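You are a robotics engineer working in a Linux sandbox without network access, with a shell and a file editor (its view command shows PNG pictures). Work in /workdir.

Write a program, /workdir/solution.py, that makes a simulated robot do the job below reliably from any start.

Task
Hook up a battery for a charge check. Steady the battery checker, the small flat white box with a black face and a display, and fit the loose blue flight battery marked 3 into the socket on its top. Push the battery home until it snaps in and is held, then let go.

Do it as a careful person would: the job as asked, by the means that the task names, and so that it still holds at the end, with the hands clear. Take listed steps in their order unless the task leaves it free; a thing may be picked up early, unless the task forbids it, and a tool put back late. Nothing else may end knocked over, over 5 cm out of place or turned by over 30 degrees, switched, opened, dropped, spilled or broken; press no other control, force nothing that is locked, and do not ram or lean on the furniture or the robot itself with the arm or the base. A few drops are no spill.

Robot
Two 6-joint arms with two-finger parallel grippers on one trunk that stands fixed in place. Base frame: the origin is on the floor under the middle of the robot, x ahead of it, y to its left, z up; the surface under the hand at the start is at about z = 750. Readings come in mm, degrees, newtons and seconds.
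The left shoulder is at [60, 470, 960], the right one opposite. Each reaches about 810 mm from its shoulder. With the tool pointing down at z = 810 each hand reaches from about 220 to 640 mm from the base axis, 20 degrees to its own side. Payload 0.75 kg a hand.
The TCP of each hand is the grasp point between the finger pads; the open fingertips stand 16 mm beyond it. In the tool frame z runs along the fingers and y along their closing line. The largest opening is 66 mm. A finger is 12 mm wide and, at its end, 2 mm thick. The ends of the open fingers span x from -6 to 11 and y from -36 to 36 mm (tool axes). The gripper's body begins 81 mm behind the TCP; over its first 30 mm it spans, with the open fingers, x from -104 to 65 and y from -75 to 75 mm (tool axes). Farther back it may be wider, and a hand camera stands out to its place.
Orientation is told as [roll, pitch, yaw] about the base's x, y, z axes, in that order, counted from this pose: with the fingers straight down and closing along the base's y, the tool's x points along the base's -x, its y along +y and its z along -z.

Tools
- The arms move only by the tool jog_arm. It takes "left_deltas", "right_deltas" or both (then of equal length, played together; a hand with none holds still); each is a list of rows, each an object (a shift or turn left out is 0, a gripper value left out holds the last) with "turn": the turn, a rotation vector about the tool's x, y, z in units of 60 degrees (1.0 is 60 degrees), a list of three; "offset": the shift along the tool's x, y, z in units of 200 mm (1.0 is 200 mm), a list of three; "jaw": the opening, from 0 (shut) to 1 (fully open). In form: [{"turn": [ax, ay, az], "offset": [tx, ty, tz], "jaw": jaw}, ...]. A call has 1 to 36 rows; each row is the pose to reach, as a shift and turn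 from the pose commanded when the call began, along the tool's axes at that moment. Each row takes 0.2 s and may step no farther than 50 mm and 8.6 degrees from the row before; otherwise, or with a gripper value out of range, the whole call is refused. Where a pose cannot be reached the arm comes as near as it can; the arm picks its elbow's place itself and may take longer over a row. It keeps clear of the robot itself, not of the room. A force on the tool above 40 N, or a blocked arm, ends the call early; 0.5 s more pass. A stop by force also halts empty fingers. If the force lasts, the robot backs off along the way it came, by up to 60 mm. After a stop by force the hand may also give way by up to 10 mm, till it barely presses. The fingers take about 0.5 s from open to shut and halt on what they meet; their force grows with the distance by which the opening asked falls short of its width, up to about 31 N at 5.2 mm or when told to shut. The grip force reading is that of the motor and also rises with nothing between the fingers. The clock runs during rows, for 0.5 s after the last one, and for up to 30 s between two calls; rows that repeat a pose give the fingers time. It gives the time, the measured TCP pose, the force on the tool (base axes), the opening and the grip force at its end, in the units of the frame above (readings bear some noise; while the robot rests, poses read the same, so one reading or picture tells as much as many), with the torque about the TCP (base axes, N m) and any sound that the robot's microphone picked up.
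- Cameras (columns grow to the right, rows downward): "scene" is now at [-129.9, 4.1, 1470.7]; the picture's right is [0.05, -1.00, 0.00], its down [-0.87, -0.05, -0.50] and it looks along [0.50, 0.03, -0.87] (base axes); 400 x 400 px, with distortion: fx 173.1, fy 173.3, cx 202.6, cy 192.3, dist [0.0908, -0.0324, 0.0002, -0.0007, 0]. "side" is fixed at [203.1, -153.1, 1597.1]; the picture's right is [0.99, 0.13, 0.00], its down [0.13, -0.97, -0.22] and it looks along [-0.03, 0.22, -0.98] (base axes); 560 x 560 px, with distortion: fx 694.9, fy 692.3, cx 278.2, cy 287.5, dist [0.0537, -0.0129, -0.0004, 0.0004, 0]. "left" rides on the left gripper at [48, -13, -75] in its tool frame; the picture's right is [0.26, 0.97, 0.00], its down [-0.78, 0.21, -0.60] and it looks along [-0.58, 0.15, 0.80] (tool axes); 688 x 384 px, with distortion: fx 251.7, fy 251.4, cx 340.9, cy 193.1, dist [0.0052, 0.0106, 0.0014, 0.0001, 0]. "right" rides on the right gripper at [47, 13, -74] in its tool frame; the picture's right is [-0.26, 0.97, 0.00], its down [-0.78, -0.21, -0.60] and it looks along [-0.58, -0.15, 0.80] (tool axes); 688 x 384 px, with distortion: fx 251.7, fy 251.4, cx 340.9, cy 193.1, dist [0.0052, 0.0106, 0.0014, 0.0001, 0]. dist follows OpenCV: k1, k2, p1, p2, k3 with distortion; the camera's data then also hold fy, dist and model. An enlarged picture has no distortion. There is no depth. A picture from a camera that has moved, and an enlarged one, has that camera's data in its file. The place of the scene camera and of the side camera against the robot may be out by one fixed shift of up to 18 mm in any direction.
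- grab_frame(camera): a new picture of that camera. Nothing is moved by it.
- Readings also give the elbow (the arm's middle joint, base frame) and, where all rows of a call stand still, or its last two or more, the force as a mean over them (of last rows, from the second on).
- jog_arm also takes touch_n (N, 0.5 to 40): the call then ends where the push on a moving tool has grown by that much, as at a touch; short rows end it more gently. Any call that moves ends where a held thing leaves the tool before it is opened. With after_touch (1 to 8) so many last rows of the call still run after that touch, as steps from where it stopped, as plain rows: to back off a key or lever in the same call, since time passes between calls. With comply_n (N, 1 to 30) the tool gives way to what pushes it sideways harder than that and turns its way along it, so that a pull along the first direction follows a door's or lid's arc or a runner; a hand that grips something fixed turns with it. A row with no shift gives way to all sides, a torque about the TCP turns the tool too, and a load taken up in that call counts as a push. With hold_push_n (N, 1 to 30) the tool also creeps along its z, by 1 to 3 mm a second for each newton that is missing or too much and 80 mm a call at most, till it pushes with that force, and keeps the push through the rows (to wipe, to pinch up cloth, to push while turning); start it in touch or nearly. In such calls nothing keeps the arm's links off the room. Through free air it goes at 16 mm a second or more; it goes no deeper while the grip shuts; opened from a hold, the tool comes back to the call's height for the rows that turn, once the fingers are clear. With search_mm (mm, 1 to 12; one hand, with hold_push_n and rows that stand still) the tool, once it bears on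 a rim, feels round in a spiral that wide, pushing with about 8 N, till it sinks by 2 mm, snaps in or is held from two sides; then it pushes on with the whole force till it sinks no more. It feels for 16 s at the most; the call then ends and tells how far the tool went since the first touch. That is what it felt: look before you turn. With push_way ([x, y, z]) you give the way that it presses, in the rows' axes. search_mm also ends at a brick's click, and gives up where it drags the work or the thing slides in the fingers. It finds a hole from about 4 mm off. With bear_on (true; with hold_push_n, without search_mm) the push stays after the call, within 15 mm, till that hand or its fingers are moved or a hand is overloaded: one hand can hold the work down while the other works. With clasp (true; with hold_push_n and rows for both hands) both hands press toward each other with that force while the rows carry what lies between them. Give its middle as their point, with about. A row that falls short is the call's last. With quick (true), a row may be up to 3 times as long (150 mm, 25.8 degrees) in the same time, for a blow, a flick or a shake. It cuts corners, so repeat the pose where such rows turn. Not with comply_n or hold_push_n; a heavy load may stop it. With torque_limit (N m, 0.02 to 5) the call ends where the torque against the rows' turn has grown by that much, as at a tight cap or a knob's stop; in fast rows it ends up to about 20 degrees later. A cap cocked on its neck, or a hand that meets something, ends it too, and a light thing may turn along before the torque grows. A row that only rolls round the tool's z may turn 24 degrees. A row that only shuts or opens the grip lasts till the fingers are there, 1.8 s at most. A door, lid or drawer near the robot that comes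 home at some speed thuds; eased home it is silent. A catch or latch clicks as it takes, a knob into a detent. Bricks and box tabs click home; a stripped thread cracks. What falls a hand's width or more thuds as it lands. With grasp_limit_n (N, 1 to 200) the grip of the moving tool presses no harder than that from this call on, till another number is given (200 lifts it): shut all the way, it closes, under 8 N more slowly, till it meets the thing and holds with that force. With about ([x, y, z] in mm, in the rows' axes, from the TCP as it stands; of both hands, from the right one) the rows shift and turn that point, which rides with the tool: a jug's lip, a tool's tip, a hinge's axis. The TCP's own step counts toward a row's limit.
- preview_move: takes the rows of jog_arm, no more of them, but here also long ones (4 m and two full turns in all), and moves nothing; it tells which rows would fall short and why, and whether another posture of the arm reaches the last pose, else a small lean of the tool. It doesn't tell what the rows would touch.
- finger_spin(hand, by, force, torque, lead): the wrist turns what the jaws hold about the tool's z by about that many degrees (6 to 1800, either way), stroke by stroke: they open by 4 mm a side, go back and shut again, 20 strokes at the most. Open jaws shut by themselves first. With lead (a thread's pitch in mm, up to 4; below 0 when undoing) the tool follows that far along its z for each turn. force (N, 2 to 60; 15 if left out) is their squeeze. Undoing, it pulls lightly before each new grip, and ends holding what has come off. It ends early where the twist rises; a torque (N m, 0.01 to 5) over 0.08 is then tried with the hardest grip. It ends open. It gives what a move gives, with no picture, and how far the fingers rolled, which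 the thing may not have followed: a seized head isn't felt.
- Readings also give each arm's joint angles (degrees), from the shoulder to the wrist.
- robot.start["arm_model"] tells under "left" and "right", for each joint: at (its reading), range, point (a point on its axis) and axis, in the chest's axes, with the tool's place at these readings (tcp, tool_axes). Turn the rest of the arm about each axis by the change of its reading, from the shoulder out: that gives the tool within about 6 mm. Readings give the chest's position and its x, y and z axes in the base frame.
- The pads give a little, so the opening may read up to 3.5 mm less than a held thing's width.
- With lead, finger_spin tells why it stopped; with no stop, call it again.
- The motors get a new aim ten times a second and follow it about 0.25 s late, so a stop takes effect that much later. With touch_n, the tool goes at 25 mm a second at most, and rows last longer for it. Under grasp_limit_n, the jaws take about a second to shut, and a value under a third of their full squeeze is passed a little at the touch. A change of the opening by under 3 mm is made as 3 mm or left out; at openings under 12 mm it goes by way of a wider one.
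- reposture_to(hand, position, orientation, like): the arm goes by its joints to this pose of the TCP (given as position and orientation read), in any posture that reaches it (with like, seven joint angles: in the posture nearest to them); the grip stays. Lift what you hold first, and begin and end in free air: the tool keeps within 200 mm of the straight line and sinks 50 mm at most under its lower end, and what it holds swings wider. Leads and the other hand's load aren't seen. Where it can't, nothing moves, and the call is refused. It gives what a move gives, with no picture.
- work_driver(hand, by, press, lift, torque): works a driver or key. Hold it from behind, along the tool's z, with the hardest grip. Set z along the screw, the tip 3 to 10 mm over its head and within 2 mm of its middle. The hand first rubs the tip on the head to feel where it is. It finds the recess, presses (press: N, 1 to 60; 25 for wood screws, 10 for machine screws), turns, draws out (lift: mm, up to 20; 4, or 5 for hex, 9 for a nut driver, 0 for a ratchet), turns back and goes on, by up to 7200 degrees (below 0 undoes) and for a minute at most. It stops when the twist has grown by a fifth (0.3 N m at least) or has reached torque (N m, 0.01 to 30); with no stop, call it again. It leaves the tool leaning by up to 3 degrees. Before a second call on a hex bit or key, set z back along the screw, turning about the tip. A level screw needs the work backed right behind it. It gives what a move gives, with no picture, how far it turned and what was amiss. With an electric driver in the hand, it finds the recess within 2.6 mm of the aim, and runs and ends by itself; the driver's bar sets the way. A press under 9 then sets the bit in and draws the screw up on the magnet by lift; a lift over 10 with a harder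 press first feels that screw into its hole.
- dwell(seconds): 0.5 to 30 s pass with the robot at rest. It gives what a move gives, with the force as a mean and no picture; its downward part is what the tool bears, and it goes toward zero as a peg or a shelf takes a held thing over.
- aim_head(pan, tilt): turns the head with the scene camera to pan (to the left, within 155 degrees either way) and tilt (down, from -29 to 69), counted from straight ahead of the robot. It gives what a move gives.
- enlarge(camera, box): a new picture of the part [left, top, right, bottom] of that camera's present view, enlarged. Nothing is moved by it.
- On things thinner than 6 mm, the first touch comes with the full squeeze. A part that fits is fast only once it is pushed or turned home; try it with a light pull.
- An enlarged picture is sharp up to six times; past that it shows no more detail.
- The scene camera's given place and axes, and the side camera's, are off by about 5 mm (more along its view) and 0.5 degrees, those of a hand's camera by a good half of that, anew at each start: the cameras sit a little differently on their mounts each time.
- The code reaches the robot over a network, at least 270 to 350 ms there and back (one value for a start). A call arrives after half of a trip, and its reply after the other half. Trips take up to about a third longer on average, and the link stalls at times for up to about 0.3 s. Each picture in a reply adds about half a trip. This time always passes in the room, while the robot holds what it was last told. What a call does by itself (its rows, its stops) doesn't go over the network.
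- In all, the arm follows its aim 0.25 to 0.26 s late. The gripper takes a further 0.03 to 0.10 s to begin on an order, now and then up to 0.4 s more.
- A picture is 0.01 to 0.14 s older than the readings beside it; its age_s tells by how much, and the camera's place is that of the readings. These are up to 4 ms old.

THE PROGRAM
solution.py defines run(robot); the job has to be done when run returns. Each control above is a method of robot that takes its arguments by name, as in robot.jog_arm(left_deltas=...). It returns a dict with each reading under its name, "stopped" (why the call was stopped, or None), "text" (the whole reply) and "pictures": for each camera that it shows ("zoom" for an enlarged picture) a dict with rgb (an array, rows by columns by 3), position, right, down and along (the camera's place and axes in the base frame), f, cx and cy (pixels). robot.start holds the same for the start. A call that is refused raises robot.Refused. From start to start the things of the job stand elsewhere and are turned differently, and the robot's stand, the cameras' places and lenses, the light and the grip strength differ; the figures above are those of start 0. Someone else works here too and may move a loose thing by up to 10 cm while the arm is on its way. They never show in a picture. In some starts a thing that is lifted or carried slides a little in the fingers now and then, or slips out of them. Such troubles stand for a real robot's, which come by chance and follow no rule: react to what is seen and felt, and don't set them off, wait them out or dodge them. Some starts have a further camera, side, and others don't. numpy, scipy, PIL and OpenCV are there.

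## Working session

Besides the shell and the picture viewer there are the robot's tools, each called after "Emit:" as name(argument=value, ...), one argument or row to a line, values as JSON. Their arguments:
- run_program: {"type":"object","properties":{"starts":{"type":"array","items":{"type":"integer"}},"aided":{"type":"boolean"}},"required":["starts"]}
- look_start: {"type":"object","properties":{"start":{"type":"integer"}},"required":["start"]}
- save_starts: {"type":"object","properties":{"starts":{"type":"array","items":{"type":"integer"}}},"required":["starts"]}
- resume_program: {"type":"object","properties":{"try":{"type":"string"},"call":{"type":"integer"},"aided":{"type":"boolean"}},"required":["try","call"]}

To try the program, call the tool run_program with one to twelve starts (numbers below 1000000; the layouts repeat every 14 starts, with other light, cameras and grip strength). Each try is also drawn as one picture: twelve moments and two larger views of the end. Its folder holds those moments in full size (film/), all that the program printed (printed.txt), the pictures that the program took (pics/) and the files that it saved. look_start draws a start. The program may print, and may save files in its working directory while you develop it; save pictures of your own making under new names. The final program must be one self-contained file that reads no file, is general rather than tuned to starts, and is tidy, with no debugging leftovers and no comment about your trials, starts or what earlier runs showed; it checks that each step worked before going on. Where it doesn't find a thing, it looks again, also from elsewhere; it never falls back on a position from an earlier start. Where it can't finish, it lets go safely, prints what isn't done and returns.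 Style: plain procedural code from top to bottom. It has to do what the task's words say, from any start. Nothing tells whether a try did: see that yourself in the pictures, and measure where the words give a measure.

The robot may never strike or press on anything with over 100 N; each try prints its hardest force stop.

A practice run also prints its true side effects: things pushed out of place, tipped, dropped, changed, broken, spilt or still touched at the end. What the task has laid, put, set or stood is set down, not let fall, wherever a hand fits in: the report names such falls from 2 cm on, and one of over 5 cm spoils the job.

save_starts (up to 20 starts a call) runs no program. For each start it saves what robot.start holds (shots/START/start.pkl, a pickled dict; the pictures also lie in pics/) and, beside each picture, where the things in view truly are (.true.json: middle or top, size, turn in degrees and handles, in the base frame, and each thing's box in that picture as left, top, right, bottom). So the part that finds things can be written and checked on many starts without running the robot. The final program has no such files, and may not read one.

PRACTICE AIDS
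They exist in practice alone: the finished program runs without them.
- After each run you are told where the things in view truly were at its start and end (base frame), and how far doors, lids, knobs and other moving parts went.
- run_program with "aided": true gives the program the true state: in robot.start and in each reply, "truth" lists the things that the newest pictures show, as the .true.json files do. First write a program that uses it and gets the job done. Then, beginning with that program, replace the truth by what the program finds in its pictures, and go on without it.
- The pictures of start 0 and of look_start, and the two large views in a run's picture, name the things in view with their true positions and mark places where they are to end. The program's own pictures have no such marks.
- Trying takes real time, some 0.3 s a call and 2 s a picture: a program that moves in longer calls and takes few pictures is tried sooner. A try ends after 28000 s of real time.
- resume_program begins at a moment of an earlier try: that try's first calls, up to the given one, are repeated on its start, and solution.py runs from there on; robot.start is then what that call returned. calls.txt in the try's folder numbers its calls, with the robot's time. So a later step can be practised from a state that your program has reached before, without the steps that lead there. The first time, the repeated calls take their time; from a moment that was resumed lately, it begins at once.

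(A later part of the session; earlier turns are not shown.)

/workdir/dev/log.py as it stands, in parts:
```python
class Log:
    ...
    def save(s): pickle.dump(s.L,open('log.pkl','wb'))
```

Emit:
run_program(
  starts=[5],
)

```text
start 5: the program ran to its end; ended at 132 s after 91 calls; force stops 0; side effects: none; picture: runs/004_start5/film.png
truly, at the start (base frame, mm): battery checker middle [277.0, -29.0, 764.0], turned -74.0 degrees; bench scale tare button middle [474.0, -205.0, 769.0], slid to -0.0 (shut 0.0, open 2.0); white remote flight mode switch middle [490.0, 226.0, 787.0], slid to 4.0 (shut 0.0, open 8.0); white remote throttle stick middle [502.0, 269.0, 802.0], turned to -0.0 degrees (shut 0.0, open 32.0); white remote elevator stick middle [515.0, 180.0, 803.0], turned to 0.0 degrees (shut 0.0, open 22.0); bench scale middle [560.0, -150.0, 759.0], turned -90.0 degrees; white remote power button middle [508.0, 226.0, 786.0], slid to -0.0 (shut 0.0, open 1.0); white remote aileron gimbal middle [515.0, 180.0, 786.0], turned to 0.0 degrees (shut -22.0, open 22.0); white remote rudder gimbal middle [508.0, 270.0, 786.0], turned to 0.0 degrees (shut -22.0, open 22.0); remote control middle [488.0, 224.0, 768.0], turned -85.0 degrees; number 3 flight battery middle [300.0, 50.0, 754.0], turned -90.0 degrees; balsa sheet middle [540.0, -380.0, 753.0], turned -96.0 degrees; balsa offcut middle [689.0, -94.0, 753.0], turned -98.0 degrees; port sport plane propeller middle [711.0, 0.0, 796.0], turned to -0.0 degrees (shut 0.0, open 360.0); thrust stand knob middle [759.0, -97.0, 784.0], turned to 0.0 degrees (shut 0.0, open 180.0); thrust stand switch middle [759.0, -205.0, 780.0], slid to 0.0 (shut 0.0, open 10.0)
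truly, at the end (base frame, mm): battery checker middle [277.0, -29.0, 764.0], turned -74.0 degrees; number 3 flight battery middle [300.0, 50.0, 754.0], turned -90.0 degrees; white remote throttle stick middle [502.0, 269.0, 802.0], turned to -0.0 degrees (shut 0.0, open 32.0); white remote flight mode switch middle [490.0, 226.0, 787.0], slid to 4.0 (shut 0.0, open 8.0); bench scale tare button middle [474.0, -205.0, 769.0], slid to -0.0 (shut 0.0, open 2.0); white remote rudder gimbal middle [508.0, 270.0, 786.0], turned to 0.0 degrees (shut -22.0, open 22.0); remote control middle [488.0, 224.0, 768.0], turned -85.0 degrees; white remote power button middle [508.0, 226.0, 786.0], slid to -0.0 (shut 0.0, open 1.0); white remote elevator stick middle [515.0, 180.0, 803.0], turned to 0.0 degrees (shut 0.0, open 22.0); white remote aileron gimbal middle [515.0, 180.0, 786.0], turned to 0.0 degrees (shut -22.0, open 22.0); bench scale middle [560.0, -150.0, 759.0], turned -90.0 degrees; balsa offcut middle [689.0, -94.0, 753.0], turned -98.0 degrees; instruction leaflet middle [558.0, 544.0, 750.0], its own corners [[458.0, 614.0, 750.0], [458.0, 474.0, 750.0], [658.0, 475.0, 750.0], [658.0, 615.0, 750.0]], 100% lying open; port sport plane propeller middle [711.0, 0.0, 796.0], turned to -0.0 degrees (shut 0.0, open 360.0); balsa sheet middle [540.0, -380.0, 753.0], turned -96.0 degrees
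truly, parts that move: bench scale tare button slides from 0 (shut) to 2 (open) mm: -0 at the start, -0 to -0 on the way, -0 at the end; white remote flight mode switch slides from 0 (shut) to 8 (open) mm: 4 at the start, 4 to 4 on the way, 4 at the end; white remote throttle stick turns from 0 (shut) to 32 (open) degrees: -0 at the start, -0 to -0 on the way, -0 at the end; white remote elevator stick turns from 0 (shut) to 22 (open) degrees: 0 at the start, 0 to 0 on the way, 0 at the end; white remote power button slides from 0 (shut) to 1 (open) mm: -0 at the start, -0 to -0 on the way, -0 at the end; white remote aileron gimbal turns from -22 (shut) to 22 (open) degrees: 0 at the start, 0 to 0 on the way, 0 at the end; white remote rudder gimbal turns from -22 (shut) to 22 (open) degrees: 0 at the start, 0 to 0 on the way, 0 at the end; port sport plane propeller turns from 0 (shut) to 360 (open) degrees: -0 at the start, -0 to -0 on the way, -0 at the end
  0.4] F [12.1, 18.0, -2.0] None t 98.6
right cmd [321.4 -68.  893.8] err [ 0.5 -2.   2.3] rot [ 0.  -0.3 -0.4] F [-11.2, -17.3, -2.4] None t 100.8
right cmd [288.  -44.6 851.7] err [2.4 1.3 6.3] rot [ 0.7 -0.6  0. ] F [2.8, 5.1, 5.4] None t 102.3
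right cmd [306.9 -47.  909.8] err [  0.1  -0.2 -10.8] rot [-1.3  0.3  0.2] F [11.1, 16.8, -1.4] None t 104.3
right cmd [311.3 -46.7 858.1] err [2.2 0.5 6.3] rot [ 0.5 -0.5  0.2] F [2.3, 1.2, 4.6] None t 105.8
right cmd [299.2 -16.6 906. ] err [-0.2  0.5  2.3] rot [ 0.  -0.6 -0.1] F [-12.0, -22.6, -3.7] None t 107.2
right cmd [305.7 -49.7 873.5] err [-1.1  0.5 -9.5] rot [-1.6  0.4  0.3] F [8.9, 17.3, -2.6] None t 109.1
right cmd [275.  -20.  897.2] err [2.2 0.  2.5] rot [ 0.2 -0.6  0.3] F [-13.5, -21.8, -2.9] None t 111.2
right cmd [290.2 -61.  877. ] err [ 1.7 -1.7 -8.7] rot [-1.4  0.1 -0.1] F [9.4, 16.5, -2.8] None t 113.2
right cmd [294.3 -58.1 855.4] err [-1.  -0.5  4.5] rot [ 0.1 -0.5 -0.1] F [-7.6, -16.0, -1.1] None t 114.8
right cmd [282.  -13.5 871.9] err [1.7 0.7 3.7] rot [ 0.1 -0.6 -0.4] F [-9.7, -24.2, -2.8] None t 116.5
right cmd [296.4 -12.7 880. ] err [ -1.4  -0.4 -12.3] rot [-1.9  0.3 -0.1] F [12.1, 24.9, -1.6] None t 118.1
right cmd [326.9 -42.4 895.5] err [ -2.   -1.7 -12.4] rot [-1.4  0.5  0.5] F [11.9, 21.5, -1.3] None t 119.6
right cmd [294.9 -25.9 892.7] err [  1.   -2.3 -10.1] rot [-1.6  0.4 -0.1] F [10.3, 17.3, -2.2] None t 121.4
right cmd [325.6 -11.9 850.9] err [-1.4  0.4  2.3] rot [-0.  -0.8 -0.2] F [-15.9, -19.4, -0.6] None t 123.3
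right cmd [278.9 -11.6 903.4] err [ -0.3  -2.2 -11.7] rot [-1.1  0.4  0.2] F [9.7, 20.2, -0.9] None t 125.3
right cmd [318.1 -14.6 866. ] err [-1.7 -0.4  4.5] rot [ 0.1 -0.5 -0. ] F [-11.1, -19.4, -1.1] None t 127.2
right cmd [272.4 -26.1 886.9] err [ 2.6 -0.6  2.5] rot [ 0.3 -0.6  0.2] F [-11.7, -22.9, -2.6] None t 129.2
right cmd [315.5 -39.2 905.7] err [-1.4  0.9  2.7] rot [-0.  -0.6  0.1] F [-16.8, -24.5, -3.6] None t 130.7
{'stopped': None, 'text': 'every row is in reach', 'every row is in reach': '', 'pictures': {}}
{'stopped': None, 'text': 'every row is in reach', 'every row is in reach': '', 'pictures': {}}
{'stopped': None, 'text': 'right hand would fall short: row 1 (row 1: the arm is stretched; short by 260.0 mm and 0.0 degrees; no clear posture reaches the last pose from here)', 'right hand would fall short': 'row 1 (row 1: the arm is stretched; short by 260.0 mm and 0.0 degrees; no clear posture reaches the last pose from here)', 'pictures': {}}
```

```bash
cd /workdir; cat > dev/kin.py <<'EOF'
import numpy as np
from scipy.spatial.transform import Rotation as Rot
R0=np.diag([-1.,1.,-1.])
def rpy(o): return Rot.from_euler('xyz',o,degrees=True).as_matrix()@R0
def pose(r,h): return np.array(r[h+'_position'],float), rpy(r[h+'_orientation'])
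JJ=[0,1,3,4,5,6]
def rod(a,t):
    K=np.array([[0,-a[2],a[1]],[a[2],0,-a[0]],[-a[1],a[0],0]])
    return np.eye(3)+np.sin(t)*K+(1-np.cos(t))*K@K
class Arm:
    def __init__(s,st,h):
        m=st['arm_model'][h]
        s.q0=np.array(m['at'])[JJ]; s.P=np.array(m['point'])[JJ]+np.array(st['chest position']).round(); s.A=np.array(m['axis'])[JJ]
        s.A/=np.linalg.norm(s.A,axis=1)[:,None]
        s.t=np.array(m['tcp'])+np.array(st['chest position']).round(); s.R=np.array(m['tool_axes']).T
        u,_,v=np.linalg.svd(s.R); s.R=u@v
    def fk(s,q):
        R=np.eye(3); t=np.zeros(3); P=[];A=[]
        for i in range(6):
            P.append(R@s.P[i]+t); A.append(R@s.A[i])
            r=rod(s.A[i],np.radians(q[i]-s.q0[i]))
            t=t+R@(s.P[i]-r@s.P[i]); R=R@r
        p=R@s.t+t; P=np.array(P);A=np.array(A)
        J=np.vstack([np.cross(A,p-P).T,A.T])
        return p,R@s.R,J
    def ik(s,p,R,q):
        q=np.array(q,float)
        for _ in range(30):
            a,B,J=s.fk(q)
            e=np.r_[p-a,Rot.from_matrix(R@B.T).as_rotvec()]
            q+=np.degrees(np.linalg.solve(J,e))
            if np.abs(e).max()<1e-6: break
        return q
EOF
cat > dev/an1.py <<'EOF'
import pickle,sys; sys.path.insert(0,'dev')
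from kin import *
np.set_printoptions(precision=2,suppress=True,linewidth=200)
L=pickle.load(open(sys.argv[1]+'/log.pkl','rb'))
arm=Arm(L[0][2],'right'); t0=0
for n,kw,r,m in L:
    if not m or m[0]!='right': continue
    q=np.array(r['right_joint angles'])[JJ]
    p,R=pose(r,'right'); qa=arm.ik(p,R,q); qc=arm.ik(m[1],m[2],q)
    a,B,J=arm.fk(qa)
    tau=J[:3].T@np.array(r['right_force'])/1000+J[3:].T@np.array(r['right_moment'])
    print(m[1].round(0),'e',p-m[1],'dq',qa-qc,'tau',tau,'fk',np.abs(qa-q).max().round(2),round(r['time']-t0,1)); t0=r['time']
EOF
python3 dev/an1.py runs/004_start5; grep dwell runs/004_start5/printed.txt
```

```text
[290. -40. 850.] e [ 0.9 -1.4  4.5] dq [ 0.01 -0.39 -0.25 -0.5   0.85  0.22] tau [-1.14  1.03  4.96 -0.38  3.6  -0.03] fk 0.06 4.5
[292. -40. 850.] e [-0.6  0.2  4.1] dq [ 0.28 -0.31 -0.3  -0.54  0.69  0.5 ] tau [0.24 0.62 3.67 0.22 2.73 0.09] fk 0.08 9.8
[294. -40. 850.] e [-1.6  0.5  2.6] dq [ 0.39 -0.23 -0.14 -0.54  0.44  0.62] tau [0.3  2.14 6.09 0.22 3.71 0.07] fk 0.09 1.3
[296. -40. 850.] e [-1.6 -0.3  2.9] dq [ 0.35 -0.38  0.08 -0.54  0.38  0.57] tau [0.46 1.99 6.   0.22 3.63 0.  ] fk 0.08 1.3
[299. -40. 850.] e [-2.4 -0.9  3.2] dq [ 0.38 -0.63  0.47 -0.49  0.15  0.58] tau [0.28 2.06 6.28 0.21 3.76 0.07] fk 0.07 1.3
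[302. -40. 850.] e [-1.6 -0.6  3.6] dq [ 0.33 -0.64  0.39 -0.53  0.09  0.54] tau [0.68 1.95 6.13 0.33 3.56 0.04] fk 0.08 1.3
[306. -40. 850.] e [-0.7 -0.5  3. ] dq [ 0.24 -0.49  0.26 -0.53  0.07  0.45] tau [0.04 2.25 6.33 0.08 3.59 0.06] fk 0.04 1.3
[310. -40. 850.] e [-1.1  0.1  1.7] dq [ 0.31 -0.33  0.24 -0.53 -0.08  0.52] tau [-0.1   1.68  6.07  0.01  3.66  0.04] fk 0.05 1.3
[308. -40. 850.] e [1.1 0.3 1.7] dq [ 0.1  -0.09 -0.19 -0.53  0.12  0.31] tau [-0.16 -0.65  0.81 -0.06  0.86  0.04] fk 0.11 1.3
[306. -40. 850.] e [2.  0.8 1.8] dq [ 0.06  0.12 -0.59 -0.58  0.4   0.29] tau [-0.23 -1.6  -1.86 -0.11 -0.63 -0.03] fk 0.08 1.4
[302. -40. 850.] e [ 1.4 -0.4 -1.6] dq [ 0.03  0.47 -0.51 -0.51  0.47  0.23] tau [-0.15 -1.98 -4.33 -0.09 -2.2  -0.02] fk 0.06 1.2
[298. -40. 850.] e [ 1.5 -1.  -5.1] dq [ 0.    0.87 -0.5  -0.57  0.37  0.24] tau [-0.05 -1.52 -5.02 -0.1  -2.89 -0.05] fk 0.11 1.3
[294. -40. 850.] e [ 1.3 -1.3 -8.7] dq [-0.01  1.2  -0.33 -0.53  0.01  0.11] tau [-0.38 -1.49 -5.59 -0.21 -3.31 -0.04] fk 0.04 1.3
[290. -40. 850.] e [  0.8  -2.  -11.9] dq [-0.01  1.56 -0.29 -0.48 -0.03  0.19] tau [-0.21 -0.46 -5.43 -0.18 -3.61 -0.08] fk 0.06 1.4
[290. -38. 850.] e [ -0.4  -3.4 -11.8] dq [ 0.03  1.23  0.29 -0.48 -0.27  0.24] tau [-0.4   1.51 -1.4  -0.19 -1.77 -0.01] fk 0.07 1.2
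[290. -36. 850.] e [ -0.8  -5.1 -11.4] dq [ 0.02  0.85  0.88 -0.57 -0.53  0.26] tau [-0.53  3.24  3.02 -0.24  0.63 -0.06] fk 0.07 1.3
[290. -34. 850.] e [ 0.5 -3.7 -7.5] dq [-0.07  0.5   0.68 -0.51 -0.52  0.15] tau [-0.64  3.16  4.54 -0.28  1.83 -0.05] fk 0.07 1.2
[290. -31. 850.] e [ 1.8 -2.7 -2.8] dq [-0.13 -0.    0.59 -0.54 -0.51  0.09] tau [-0.34  2.59  5.63 -0.16  2.91 -0.03] fk 0.07 1.4
[290. -28. 850.] e [ 1.5 -2.6  1. ] dq [-0.1  -0.47  0.65 -0.53 -0.32  0.12] tau [-0.55  2.48  6.33 -0.23  3.54 -0.03] fk 0.06 1.2
[290. -24. 850.] e [ 3.1 -2.2  3.1] dq [-0.24 -0.59  0.42 -0.53 -0.2  -0.03] tau [-0.18  2.1   6.59 -0.04  3.94 -0.03] fk 0.1 1.3
[290. -20. 850.] e [ 3.3 -2.9  3.5] dq [-0.29 -0.72  0.59 -0.53 -0.23 -0.09] tau [-0.24  1.95  6.47 -0.11  3.95 -0.01] fk 0.07 1.4
[290. -22. 850.] e [ 3.2 -0.6  3.6] dq [-0.18 -0.41 -0.   -0.48 -0.04  0.  ] tau [-0.44 -0.79  0.14 -0.19  0.43 -0.05] fk 0.11 1.3
[290. -24. 850.] e [2.4 0.3 1.3] dq [-0.03  0.06 -0.38 -0.53  0.18  0.07] tau [ 0.7  -2.34 -3.96  0.22 -1.8  -0.03] fk 0.05 1.4
[290. -28. 850.] e [ 0.3  0.1 -4.5] dq [ 0.16  0.7  -0.33 -0.49  0.07  0.26] tau [ 0.08 -2.24 -5.04  0.02 -2.66  0.02] fk 0.1 1.3
[290. -32. 850.] e [ -1.7  -1.  -10.1] dq [ 0.33  1.32 -0.26 -0.56  0.14  0.56] tau [ 0.3  -0.83 -5.63  0.11 -3.71  0.02] fk 0.08 1.3
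[290. -36. 850.] e [ -2.3  -1.4 -11.8] dq [ 0.37  1.49 -0.21 -0.57  0.13  0.61] tau [ 0.31 -0.57 -6.06  0.1  -4.06  0.02] fk 0.12 1.3
[290. -40. 850.] e [ -1.8  -2.3 -12. ] dq [ 0.26  1.36  0.1  -0.53 -0.13  0.48] tau [ 0.1  -0.99 -6.22  0.08 -3.97  0.04] fk 0.07 1.3
[290. -40. 852.] e [ -1.8  -2.4 -13.8] dq [ 0.25  1.49  0.24 -0.53 -0.4   0.48] tau [ 0.52  1.01 -2.45  0.21 -2.39  0.05] fk 0.08 1.2
[290. -40. 854.] e [ -1.4  -2.5 -13.2] dq [ 0.18  1.39  0.29 -0.48 -0.44  0.39] tau [ 0.35  1.47 -1.95  0.12 -2.38  0.04] fk 0.06 1.3
[290. -40. 856.] e [ -1.9  -3.6 -14.1] dq [ 0.2   1.44  0.4  -0.53 -0.29  0.42] tau [ 0.41  3.04  0.61  0.15 -1.13 -0.02] fk 0.08 1.3
[290. -40. 859.] e [ -1.6  -3.6 -14.1] dq [ 0.16  1.31  0.63 -0.53 -0.61  0.38] tau [ 0.61  2.47 -0.61  0.26 -1.8   0.06] fk 0.11 1.2
[290. -40. 862.] e [ -2.3  -5.  -15.2] dq [ 0.16  1.39  0.73 -0.54 -0.34  0.38] tau [ 0.52  4.06  2.8   0.17  0.06 -0.01] fk 0.03 1.3
[290. -40. 866.] e [ -2.3  -5.  -15.5] dq [ 0.16  1.39  0.79 -0.53 -0.4   0.37] tau [ 0.47  4.55  2.97  0.23 -0.01  0.04] fk 0.04 1.3
[290. -40. 870.] e [ -2.2  -5.1 -15.7] dq [ 0.15  1.37  0.86 -0.53 -0.45  0.35] tau [-0.41  4.22  2.77 -0.13 -0.    0.03] fk 0.06 1.3
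[290. -40. 868.] e [ -1.8  -4.3 -12.8] dq [ 0.13  1.25  0.47 -0.48 -0.03  0.32] tau [0.08 3.59 3.31 0.04 0.9  0.02] fk 0.1 1.2
[290. -40. 866.] e [ -1.2  -3.6 -10.6] dq [ 0.12  1.01  0.42 -0.52 -0.11  0.33] tau [ 0.14  0.64 -2.1   0.02 -1.58 -0.  ] fk 0.08 1.3
[290. -40. 862.] e [-0.5 -1.8 -6. ] dq [ 0.13  0.66  0.09 -0.46  0.05  0.31] tau [ 0.26 -0.07 -2.62  0.12 -1.67  0.06] fk 0.08 1.3
[290. -40. 858.] e [ 0.2 -0.9 -3.1] dq [ 0.12  0.4  -0.07 -0.5   0.1   0.32] tau [-0.41 -1.7  -4.62 -0.18 -2.49  0.03] fk 0.11 1.3
[290. -40. 854.] e [ 0.6 -0.3  0.9] dq [ 0.09  0.01 -0.2  -0.44  0.32  0.27] tau [ 0.43 -1.59 -2.71  0.12 -1.09 -0.  ] fk 0.09 1.3
[290. -40. 850.] e [1.3 0.5 3.4] dq [ 0.09 -0.33 -0.13 -0.53  0.09  0.31] tau [ 0.26 -1.89 -2.85  0.07 -1.11 -0.  ] fk 0.05 1.3
[290. -40. 850.] e [ 0.2  0.8 -0.2] dq [ 0.23  0.21 -0.33 -0.56  0.2   0.47] tau [ 0.19 -1.56 -4.29  0.01 -2.29  0.01] fk 0.03 1.3
[290. -40. 850.] e [ 0.2  0.9 -2.2] dq [ 0.24  0.8  -0.98 -0.59  0.92  0.41] tau [ 0.44 -1.44 -4.22  0.14 -2.28 -0.02] fk 0.08 1.2
[290. -40. 850.] e [ -0.5  -0.6 -11. ] dq [ 0.29  1.78 -0.9  -0.77  0.69  0.55] tau [ 0.41 -0.48 -5.81  0.05 -3.77 -0.04] fk 0.05 1.3
[290. -40. 850.] e [ -1.2  -1.3 -11.3] dq [ 0.23  1.64 -0.59 -0.54  0.52  0.3 ] tau [ 0.31 -0.13 -5.43  0.12 -3.51 -0.05] fk 0.08 1.3
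[290. -40. 850.] e [ -0.1  -2.4 -11.1] dq [ 0.01  1.12  0.34 -0.37 -0.63 -0.14] tau [-0.1   1.97 -0.58  0.03 -1.48  0.02] fk 0.08 1.3
[290. -40. 850.] e [ 0.8 -4.1 -7. ] dq [-0.11  0.57  0.43 -0.57 -0.15  0.44] tau [-0.23  3.41  4.65 -0.08  1.72  0.01] fk 0.09 1.3
[290. -40. 850.] e [ 1.5 -1.9  2.5] dq [-0.12 -0.5   0.36 -0.4  -0.06  0.26] tau [0.28 2.02 5.74 0.12 3.13 0.03] fk 0.05 1.2
[290. -40. 850.] e [ 1.4 -2.   3.2] dq [-0.   -0.67  0.53 -0.68 -0.19  0.49] tau [-0.32  1.71  6.07 -0.01  3.56  0.02] fk 0.06 1.3
[290. -40. 850.] e [-0.2 -0.3  2.5] dq [ 0.18 -0.43  0.23 -0.48 -0.05  0.48] tau [0.48 1.27 3.53 0.12 2.23 0.01] fk 0.06 1.2
[290. -40. 850.] e [-0.3 -0.2  3. ] dq [ 0.29 -0.61  0.46 -0.71 -0.33  0.57] tau [0.3  1.71 5.94 0.02 3.48 0.  ] fk 0.07 1.5
[290. -40. 850.] e [-0.3 -0.5  2.9] dq [ 0.28 -0.61  0.45 -0.74 -0.27  0.47] tau [0.97 2.06 6.06 0.15 3.47 0.01] fk 0.07 1.3
[290. -40. 850.] e [-1.2  0.1  2.1] dq [ 0.3  -0.58  0.57 -0.42 -0.49  0.25] tau [ 0.64  2.47  6.44 -0.08  3.59  0.02] fk 0.05 1.3
[290. -40. 850.] e [ 0.7 -0.6  2. ] dq [-0.05 -0.16 -0.13 -0.17  0.34 -0.16] tau [-0.36 -0.29  1.16 -0.07  1.34 -0.02] fk 0.08 1.3
[290. -40. 850.] e [ 2.5  0.4 -0.2] dq [-0.16  0.25 -0.42 -0.2   0.09 -0.27] tau [-0.83 -2.17 -3.89 -0.13 -1.78 -0.01] fk 0.14 1.3
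[290. -40. 850.] e [ 1.9 -0.7 -4.2] dq [-0.17  0.87 -0.67 -0.19  0.52 -0.19] tau [-0.29 -0.95 -3.25  0.01 -1.96  0.  ] fk 0.06 1.3
[290. -40. 850.] e [  0.4  -2.  -11.4] dq [ 0.03  1.48 -0.25 -0.48  0.01  0.13] tau [-0.33 -0.5  -5.97 -0.07 -4.   -0.01] fk 0.05 1.3
[290. -40. 850.] e [  0.2  -2.  -11.2] dq [ 0.    1.42 -0.18 -0.36 -0.04  0.15] tau [ 0.36  0.95 -2.8   0.1  -2.61  0.01] fk 0.06 1.3
[290. -40. 850.] e [  0.  -2. -11.] dq [ 0.03  1.38 -0.16 -0.38 -0.04  0.29] tau [ 0.28  0.47 -3.37  0.01 -2.67 -0.  ] fk 0.05 1.2
[290. -40. 850.] e [ -0.2  -2.1 -10.8] dq [ 0.    1.3  -0.06 -0.27 -0.1   0.41] tau [ 0.22  0.58 -3.23  0.02 -2.6  -0.01] fk 0.1 1.3
[290. -40. 850.] e [ -0.2  -2.1 -10.6] dq [ 0.02  1.28 -0.06 -0.31 -0.09  0.35] tau [-0.34 -0.01 -3.92 -0.08 -2.7   0.04] fk 0.1 1.3
[290. -40. 850.] e [ -0.3  -3.  -10.4] dq [ 0.04  1.27 -0.08 -0.48  0.2   0.04] tau [ 0.33  1.21 -1.27  0.14 -1.18 -0.03] fk 0.08 1.3
[290. -40. 850.] e [ -0.3  -2.7 -10.2] dq [ 0.09  1.27 -0.12 -0.55  0.2  -0.08] tau [-0.17  1.32 -0.45 -0.26 -0.85 -0.13] fk 0.05 1.2
[290. -40. 850.] e [-0.4 -2.7 -9.8] dq [ 0.06  1.18 -0.05 -0.45  0.14 -0.45] tau [ 0.08  0.69 -2.41 -0.12 -2.1  -0.1 ] fk 0.11 1.3
[290. -40. 850.] e [-0.2 -2.7 -9.6] dq [-0.    1.14 -0.01 -0.34  0.07 -0.26] tau [ 0.27  0.56 -2.26 -0.01 -1.8  -0.04] fk 0.14 1.4
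[308. -54. 852.] e [-0.22  0.11  3.24] dq [ 0.1  -0.51  0.25 -0.16 -0.07  0.26] tau [0.21 2.4  6.56 0.38 4.36 0.03] fk 0.08 1.9
[306. -26. 883.] e [ -0.9   -1.37 -11.42] dq [ 0.17  1.45 -0.36 -0.58  0.35  0.12] tau [-0.78 -0.53 -5.88  0.21 -3.82 -0.07] fk 0.1 2.2
[321. -68. 894.] e [ 0.46 -2.02  2.32] dq [-0.12 -0.63  0.63 -0.14 -0.22  0.36] tau [-0.1   2.13  5.62 -0.1   3.54  0.02] fk 0.08 2.2
[288. -45. 852.] e [2.42 1.34 6.3 ] dq [-0.1  -0.66 -0.17 -0.19 -0.06 -0.07] tau [ 0.   -2.79 -2.6   0.01 -0.51 -0.05] fk 0.07 1.5
[307. -47. 910.] e [  0.08  -0.22 -10.83] dq [ 0.18  1.48 -0.44 -0.6   0.19  0.23] tau [-0.46 -0.2  -5.33  0.34 -3.59 -0.  ] fk 0.09 2.0
[311. -47. 858.] e [2.19 0.46 6.29] dq [-0.13 -0.66 -0.14 -0.16  0.11 -0.25] tau [-0.62 -2.07 -1.66 -0.12 -0.13 -0.02] fk 0.08 1.5
[299. -17. 906.] e [-0.15  0.53  2.26] dq [ 0.25 -0.26  0.01 -0.55 -0.06  0.41] tau [ 0.1   2.81  7.02  0.09  4.62 -0.05] fk 0.12 1.4
[306. -50. 873.] e [-1.06  0.53 -9.5 ] dq [ 0.34  1.63 -0.94 -0.66  0.9   0.38] tau [ 0.53 -0.21 -5.47  0.04 -3.29 -0.06] fk 0.09 1.9
[275. -20. 897.] e [2.16 0.04 2.47] dq [-0.04 -0.2  -0.21 -0.44  0.01 -0.24] tau [ 1.3   2.57  6.74 -0.01  4.51 -0.01] fk 0.09 2.1
[290. -61. 877.] e [ 1.73 -1.72 -8.72] dq [-0.06  1.34 -0.45 -0.63  0.42  0.26] tau [-0.02 -0.07 -5.33 -0.25 -3.28 -0.02] fk 0.07 2.0
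[294. -58. 855.] e [-0.97 -0.51  4.45] dq [ 0.23 -0.73  0.32 -0.43  0.11  0.48] tau [-0.65  1.85  5.89  0.1   3.1   0.08] fk 0.09 1.6
[282. -13. 872.] e [1.73 0.67 3.69] dq [ 0.01 -0.09 -0.57 -0.4   0.4   0.48] tau [-1.    3.22  6.92 -0.    4.58  0.03] fk 0.07 1.7
[296. -13. 880.] e [ -1.42  -0.38 -12.29] dq [ 0.33  1.99 -1.11 -0.56  0.94  0.62] tau [ 0.31 -1.27 -6.74  0.08 -5.07  0.02] fk 0.12 1.6
[327. -42. 895.] e [ -2.04  -1.7  -12.36] dq [ 0.22  1.29  0.2  -0.34 -0.02 -0.14] tau [ 0.67 -0.8  -6.25  0.32 -4.47 -0.04] fk 0.06 1.5
[295. -26. 893.] e [  1.02  -2.27 -10.07] dq [-0.07  1.35 -0.4  -0.49  0.64  0.2 ] tau [-0.45 -0.01 -5.39 -0.31 -3.3  -0.06] fk 0.09 1.8
[326. -12. 851.] e [-1.45  0.42  2.32] dq [ 0.37 -0.7   0.71 -0.56 -0.63  0.54] tau [ 2.02  2.58  6.79 -0.32  4.54  0.03] fk 0.08 1.9
[279. -12. 903.] e [ -0.33  -2.16 -11.7 ] dq [-0.02  1.12  0.36 -0.16 -0.29 -0.2 ] tau [ 0.02 -0.62 -6.05  0.18 -3.95 -0.  ] fk 0.08 2.0
[318. -15. 866.] e [-1.71 -0.41  4.53] dq [ 0.27 -0.8   0.55 -0.37 -0.09  0.42] tau [0.02 2.14 6.42 0.17 4.04 0.07] fk 0.07 1.9
[272. -26. 887.] e [ 2.57 -0.62  2.54] dq [-0.12 -0.45  0.23 -0.43 -0.31 -0.24] tau [ 0.3   2.65  6.58 -0.16  4.39 -0.04] fk 0.12 2.0
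[315. -39. 906.] e [-1.38  0.93  2.65] dq [ 0.34 -0.36  0.07 -0.39 -0.03  0.31] tau [0.96 2.9  6.99 0.01 5.09 0.06] fk 0.25 1.5
dwell [291.1, -40.7, 854.7] [-5.9, -11.6, 1.5]
dwell [291.3, -40.3, 854.8] [-4.3, -10.1, 2.9]
dwell [291.4, -39.9, 854.8] [-3.2, -7.6, 2.5]
```

```bash
cd /workdir; cat > dev/vis0.py <<'EOF'
import numpy as np, cv2, json
from PIL import Image
from scipy.spatial.transform import Rotation as Rot
def load(path):
    j=json.load(open(path.replace('.png','.json')))
    p={k:(np.array(v) if isinstance(v,list) else v) for k,v in j.items()}
    p['rgb']=np.array(Image.open(path).convert('RGB')); return p
def project(pic,P):
    d=np.asarray(P,float)-pic['position']
    z=d@pic['along']; x=d@pic['right']/z; y=d@pic['down']/z
    k=pic.get('dist')
    if k is not None:
        r2=x*x+y*y; s=1+k[0]*r2+k[1]*r2*r2+k[4]*r2**3
        x,y=x*s+2*k[2]*x*y+k[3]*(r2+2*x*x), y*s+k[2]*(r2+2*y*y)+2*k[3]*x*y
    return np.stack([pic['cx']+pic['f']*x,pic['cy']+pic.get('fy',pic['f'])*y],-1)
def ortho(pic,c,yaw,hx,hy,s):
    a=np.radians(yaw); ex=np.array([np.cos(a),np.sin(a),0]); ey=np.array([-np.sin(a),np.cos(a),0])
    X,Y=np.meshgrid(np.arange(-hx,hx,1/s),np.arange(hy,-hy,-1/s))
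    uv=project(pic,np.array(c)+X[...,None]*ex+Y[...,None]*ey).astype(np.float32)
    return cv2.remap(pic['rgb'],uv[...,0],uv[...,1],cv2.INTER_CUBIC)
def grid(im,hx,hy,s,step=10):
    im=im.copy()
    for x in range(-int(hx//step)*step,int(hx)+1,step):
        u=int(round((x+hx)*s)); cv2.line(im,(u,0),(u,im.shape[0]),(255,0,0),1); cv2.putText(im,str(x),(u+2,12),0,.4,(255,255,0))
    for y in range(-int(hy//step)*step,int(hy)+1,step):
        v=int(round((hy-y)*s)); cv2.line(im,(0,v),(im.shape[1],v),(255,0,0),1); cv2.putText(im,str(y),(2,v-2),0,.4,(255,255,0))
    return im
EOF
python3 - <<'EOF'
import sys; sys.path.insert(0,'dev')
from vis0 import *
p=load('runs/002_start0/pics/001_zoom.png')
a=grid(ortho(p,[250,-112,770],119,65,55,8),65,55,8)
p=load('runs/002_start0/pics/002_zoom.png')
b=grid(ortho(p,[300,100,759],0,32.5,27.5,16),32.5,27.5,16,5)
Image.fromarray(np.hstack([a,b])).save('dev/a.png')
EOF
```

```text
(no output)
```

View /workdir/dev/a.png

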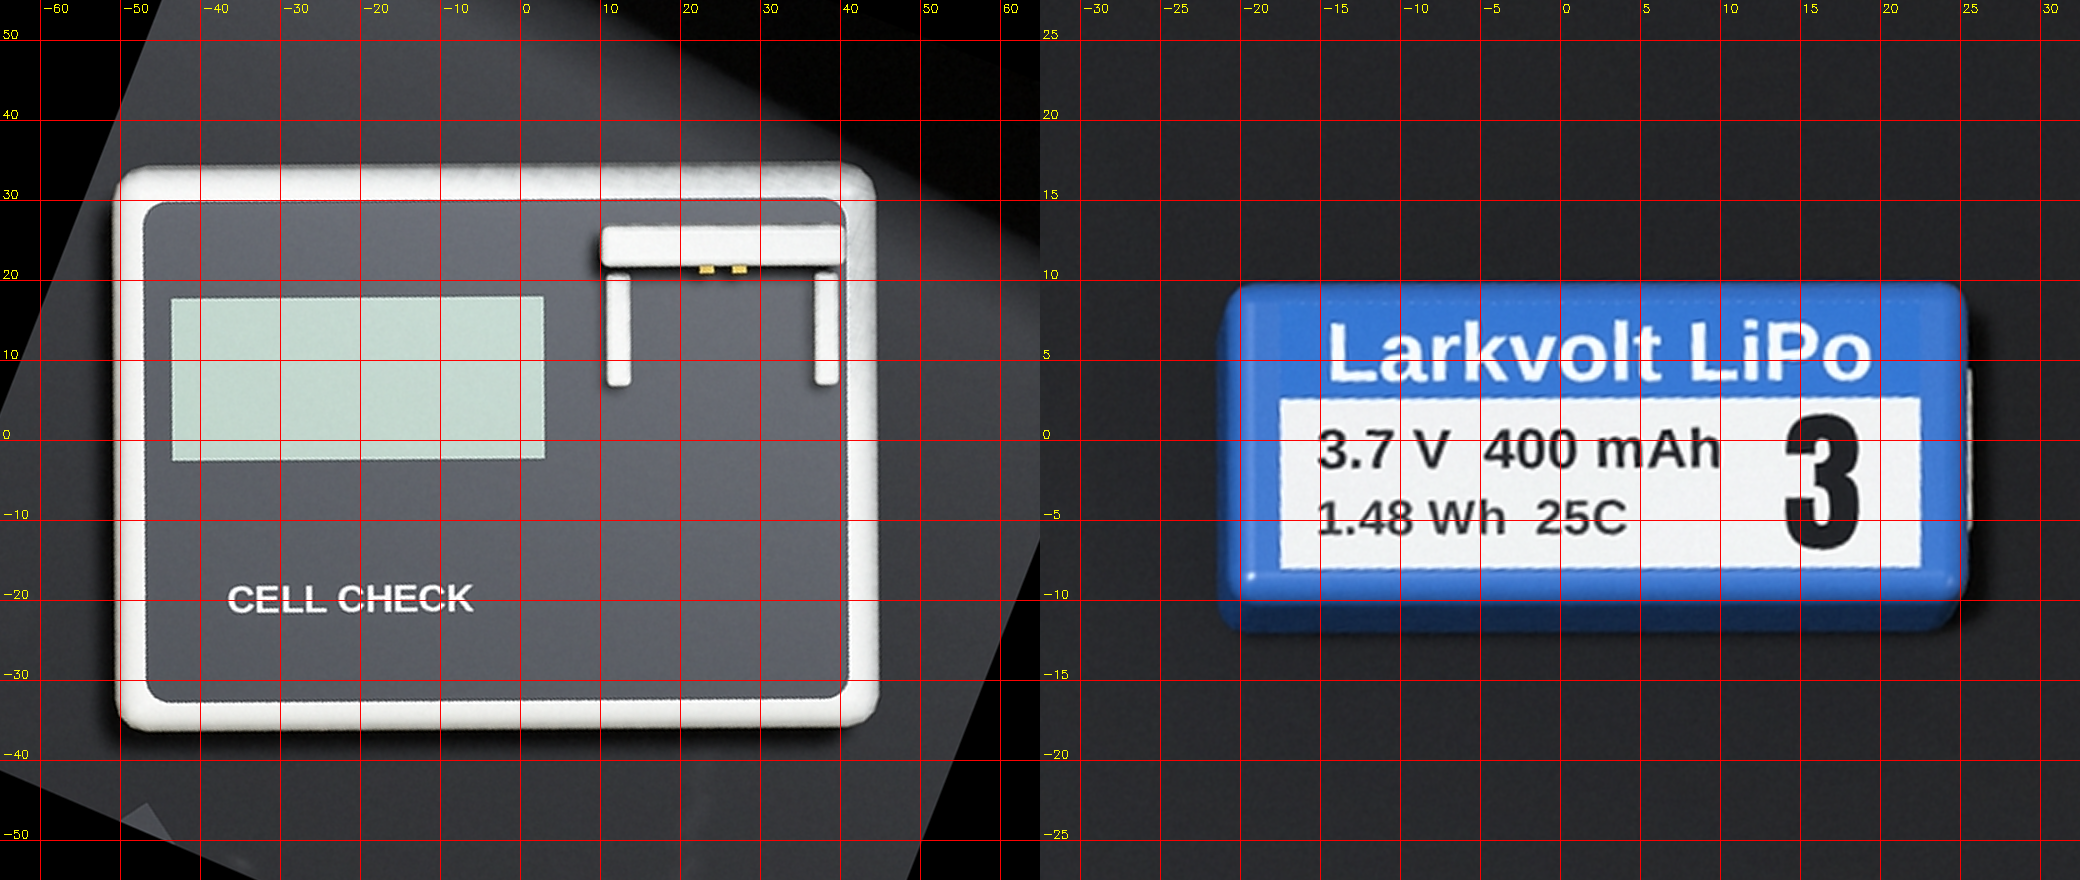

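```bash
cd /workdir; cat > dev/an2.py <<'EOF'
import pickle,sys; sys.path.insert(0,'dev')
from kin import *
np.set_printoptions(precision=2,suppress=True,linewidth=200)
L=pickle.load(open(sys.argv[1]+'/log.pkl','rb'))
arm=Arm(L[0][2],'right'); D=[];T=[];T2=[]
for n,kw,r,m in L:
    if not m or m[0]!='right': continue
    q=np.array(r['right_joint angles'])[JJ]
    p,R=pose(r,'right'); qa=arm.ik(p,R,q); qc=arm.ik(m[1],m[2],q)
    a,B,J=arm.fk(qa)
    F=np.array(r['right_force']); M=np.array(r['right_moment'])
    Jw=J[:3]+np.cross(J[3:].T,-200*B[:,2]).T
    tau=np.r_[(Jw.T@F/1000)[:3],(J[3:].T@M)[3:]]
    D.append(qa-qc);T.append(tau)
D=np.array(D);T=np.array(T)
for j in range(6):
    k=np.polyfit(D[:,j],T[:,j],1); print(j,k,np.corrcoef(D[:,j],T[:,j])[0,1], k[0]*57.3)
for j in (1,2):
    X=np.c_[D[:,1],D[:,2],np.ones(len(D))]; c=np.linalg.lstsq(X,T[:,j],rcond=None)[0]; print(c,np.std(X@c-T[:,j]))
print(np.c_[D[:40,:3],T[:40]])
EOF
python3 dev/an2.py runs/004_start5
```

```text
0 [ 1.57 -0.1 ] 0.6163810128306059 89.98179876302814
1 [ 2.57 -0.39] 0.9635598242701903 147.37790161221577
2 [3.26 0.19] 0.7442708783637552 186.61251758551188
3 [0.2  0.09] 0.4373573090574639 11.418217119364583
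4 [ 0.68 -0.01] 0.6354734308361021 39.203003730836635
5 [ 0.09 -0.02] 0.5588456098323993 5.262106906349856
[ 2.76  1.11 -0.52] 0.39145312473535326
[-0.75  2.8   0.56] 1.1691330617846372
[[ 0.01 -0.39 -0.25 -1.15 -2.57  1.36  0.04  0.43 -0.03]
 [ 0.28 -0.31 -0.3   0.35 -2.11  0.94  0.09  0.32  0.09]
 [ 0.39 -0.23 -0.14  0.4  -1.57  2.38  0.06 -0.    0.07]
 [ 0.35 -0.38  0.08  0.49 -1.64  2.36  0.02 -0.11  0.  ]
 [ 0.38 -0.63  0.47  0.39 -1.7   2.52  0.06 -0.2   0.07]
 [ 0.33 -0.64  0.39  0.74 -1.62  2.56  0.04 -0.42  0.03]
 [ 0.24 -0.49  0.26  0.12 -1.34  2.74  0.02 -0.46  0.05]
 [ 0.31 -0.33  0.24 -0.03 -1.99  2.4   0.01 -0.45  0.03]
 [ 0.1  -0.09 -0.19 -0.11 -1.51 -0.06 -0.02 -0.06  0.04]
 [ 0.06  0.12 -0.59 -0.27 -0.96 -1.23 -0.01  0.19 -0.03]
 [ 0.03  0.47 -0.51 -0.19  0.22 -2.13 -0.01  0.43 -0.02]
 [ 0.    0.87 -0.5  -0.12  1.37 -2.13 -0.05  0.45 -0.04]
 [-0.01  1.2  -0.33 -0.45  1.83 -2.27 -0.03  0.46 -0.03]
 [-0.01  1.56 -0.29 -0.32  3.15 -1.82 -0.05  0.44 -0.07]
 [ 0.03  1.23  0.29 -0.43  3.29  0.37 -0.03 -0.12 -0.01]
 [ 0.02  0.85  0.88 -0.59  2.61  2.39 -0.04 -0.44 -0.06]
 [-0.07  0.5   0.68 -0.68  1.33  2.71 -0.04 -0.43 -0.05]
 [-0.13 -0.    0.59 -0.35 -0.33  2.71 -0.04 -0.44 -0.04]
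 [-0.1  -0.47  0.65 -0.55 -1.06  2.79 -0.04 -0.43 -0.04]
 [-0.24 -0.59  0.42 -0.18 -1.84  2.65  0.01 -0.44 -0.04]
 [-0.29 -0.72  0.59 -0.22 -2.    2.51 -0.05 -0.44 -0.02]
 [-0.18 -0.41 -0.   -0.49 -1.22 -0.29 -0.01 -0.03 -0.05]
 [-0.03  0.06 -0.38  0.66 -0.53 -2.15 -0.01  0.45 -0.02]
 [ 0.16  0.7  -0.33  0.08  0.43 -2.38 -0.    0.44  0.03]
 [ 0.33  1.32 -0.26  0.3   2.88 -1.92  0.01  0.4   0.03]
 [ 0.37  1.49 -0.21  0.3   3.49 -2.   -0.    0.47  0.03]
 [ 0.26  1.36  0.1   0.12  2.99 -2.25  0.05  0.44  0.05]
 [ 0.25  1.49  0.24  0.56  3.4  -0.06  0.01 -0.18  0.05]
 [ 0.18  1.39  0.29  0.38  3.85  0.44 -0.02 -0.44  0.04]
 [ 0.2   1.44  0.4   0.39  4.17  1.74  0.   -0.45 -0.02]
 [ 0.16  1.31  0.63  0.67  4.27  1.2   0.   -0.44  0.06]
 [ 0.16  1.39  0.73  0.51  3.99  2.73 -0.04 -0.47 -0.02]
 [ 0.16  1.39  0.79  0.52  4.56  2.98  0.01 -0.44  0.04]
 [ 0.15  1.37  0.86 -0.38  4.23  2.77 -0.01 -0.41  0.03]
 [ 0.13  1.25  0.47  0.11  2.69  2.4  -0.01 -0.08  0.02]
 [ 0.12  1.01  0.42  0.12  2.23 -0.52 -0.03  0.44 -0.  ]
 [ 0.13  0.66  0.09  0.31  1.6  -0.96  0.01  0.44  0.06]
 [ 0.12  0.4  -0.07 -0.41  0.8  -2.12 -0.02  0.42  0.03]
 [ 0.09  0.01 -0.2   0.42 -0.5  -1.62 -0.03  0.42 -0.  ]
 [ 0.09 -0.33 -0.13  0.25 -0.78 -1.73 -0.02  0.35 -0.  ]]
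```

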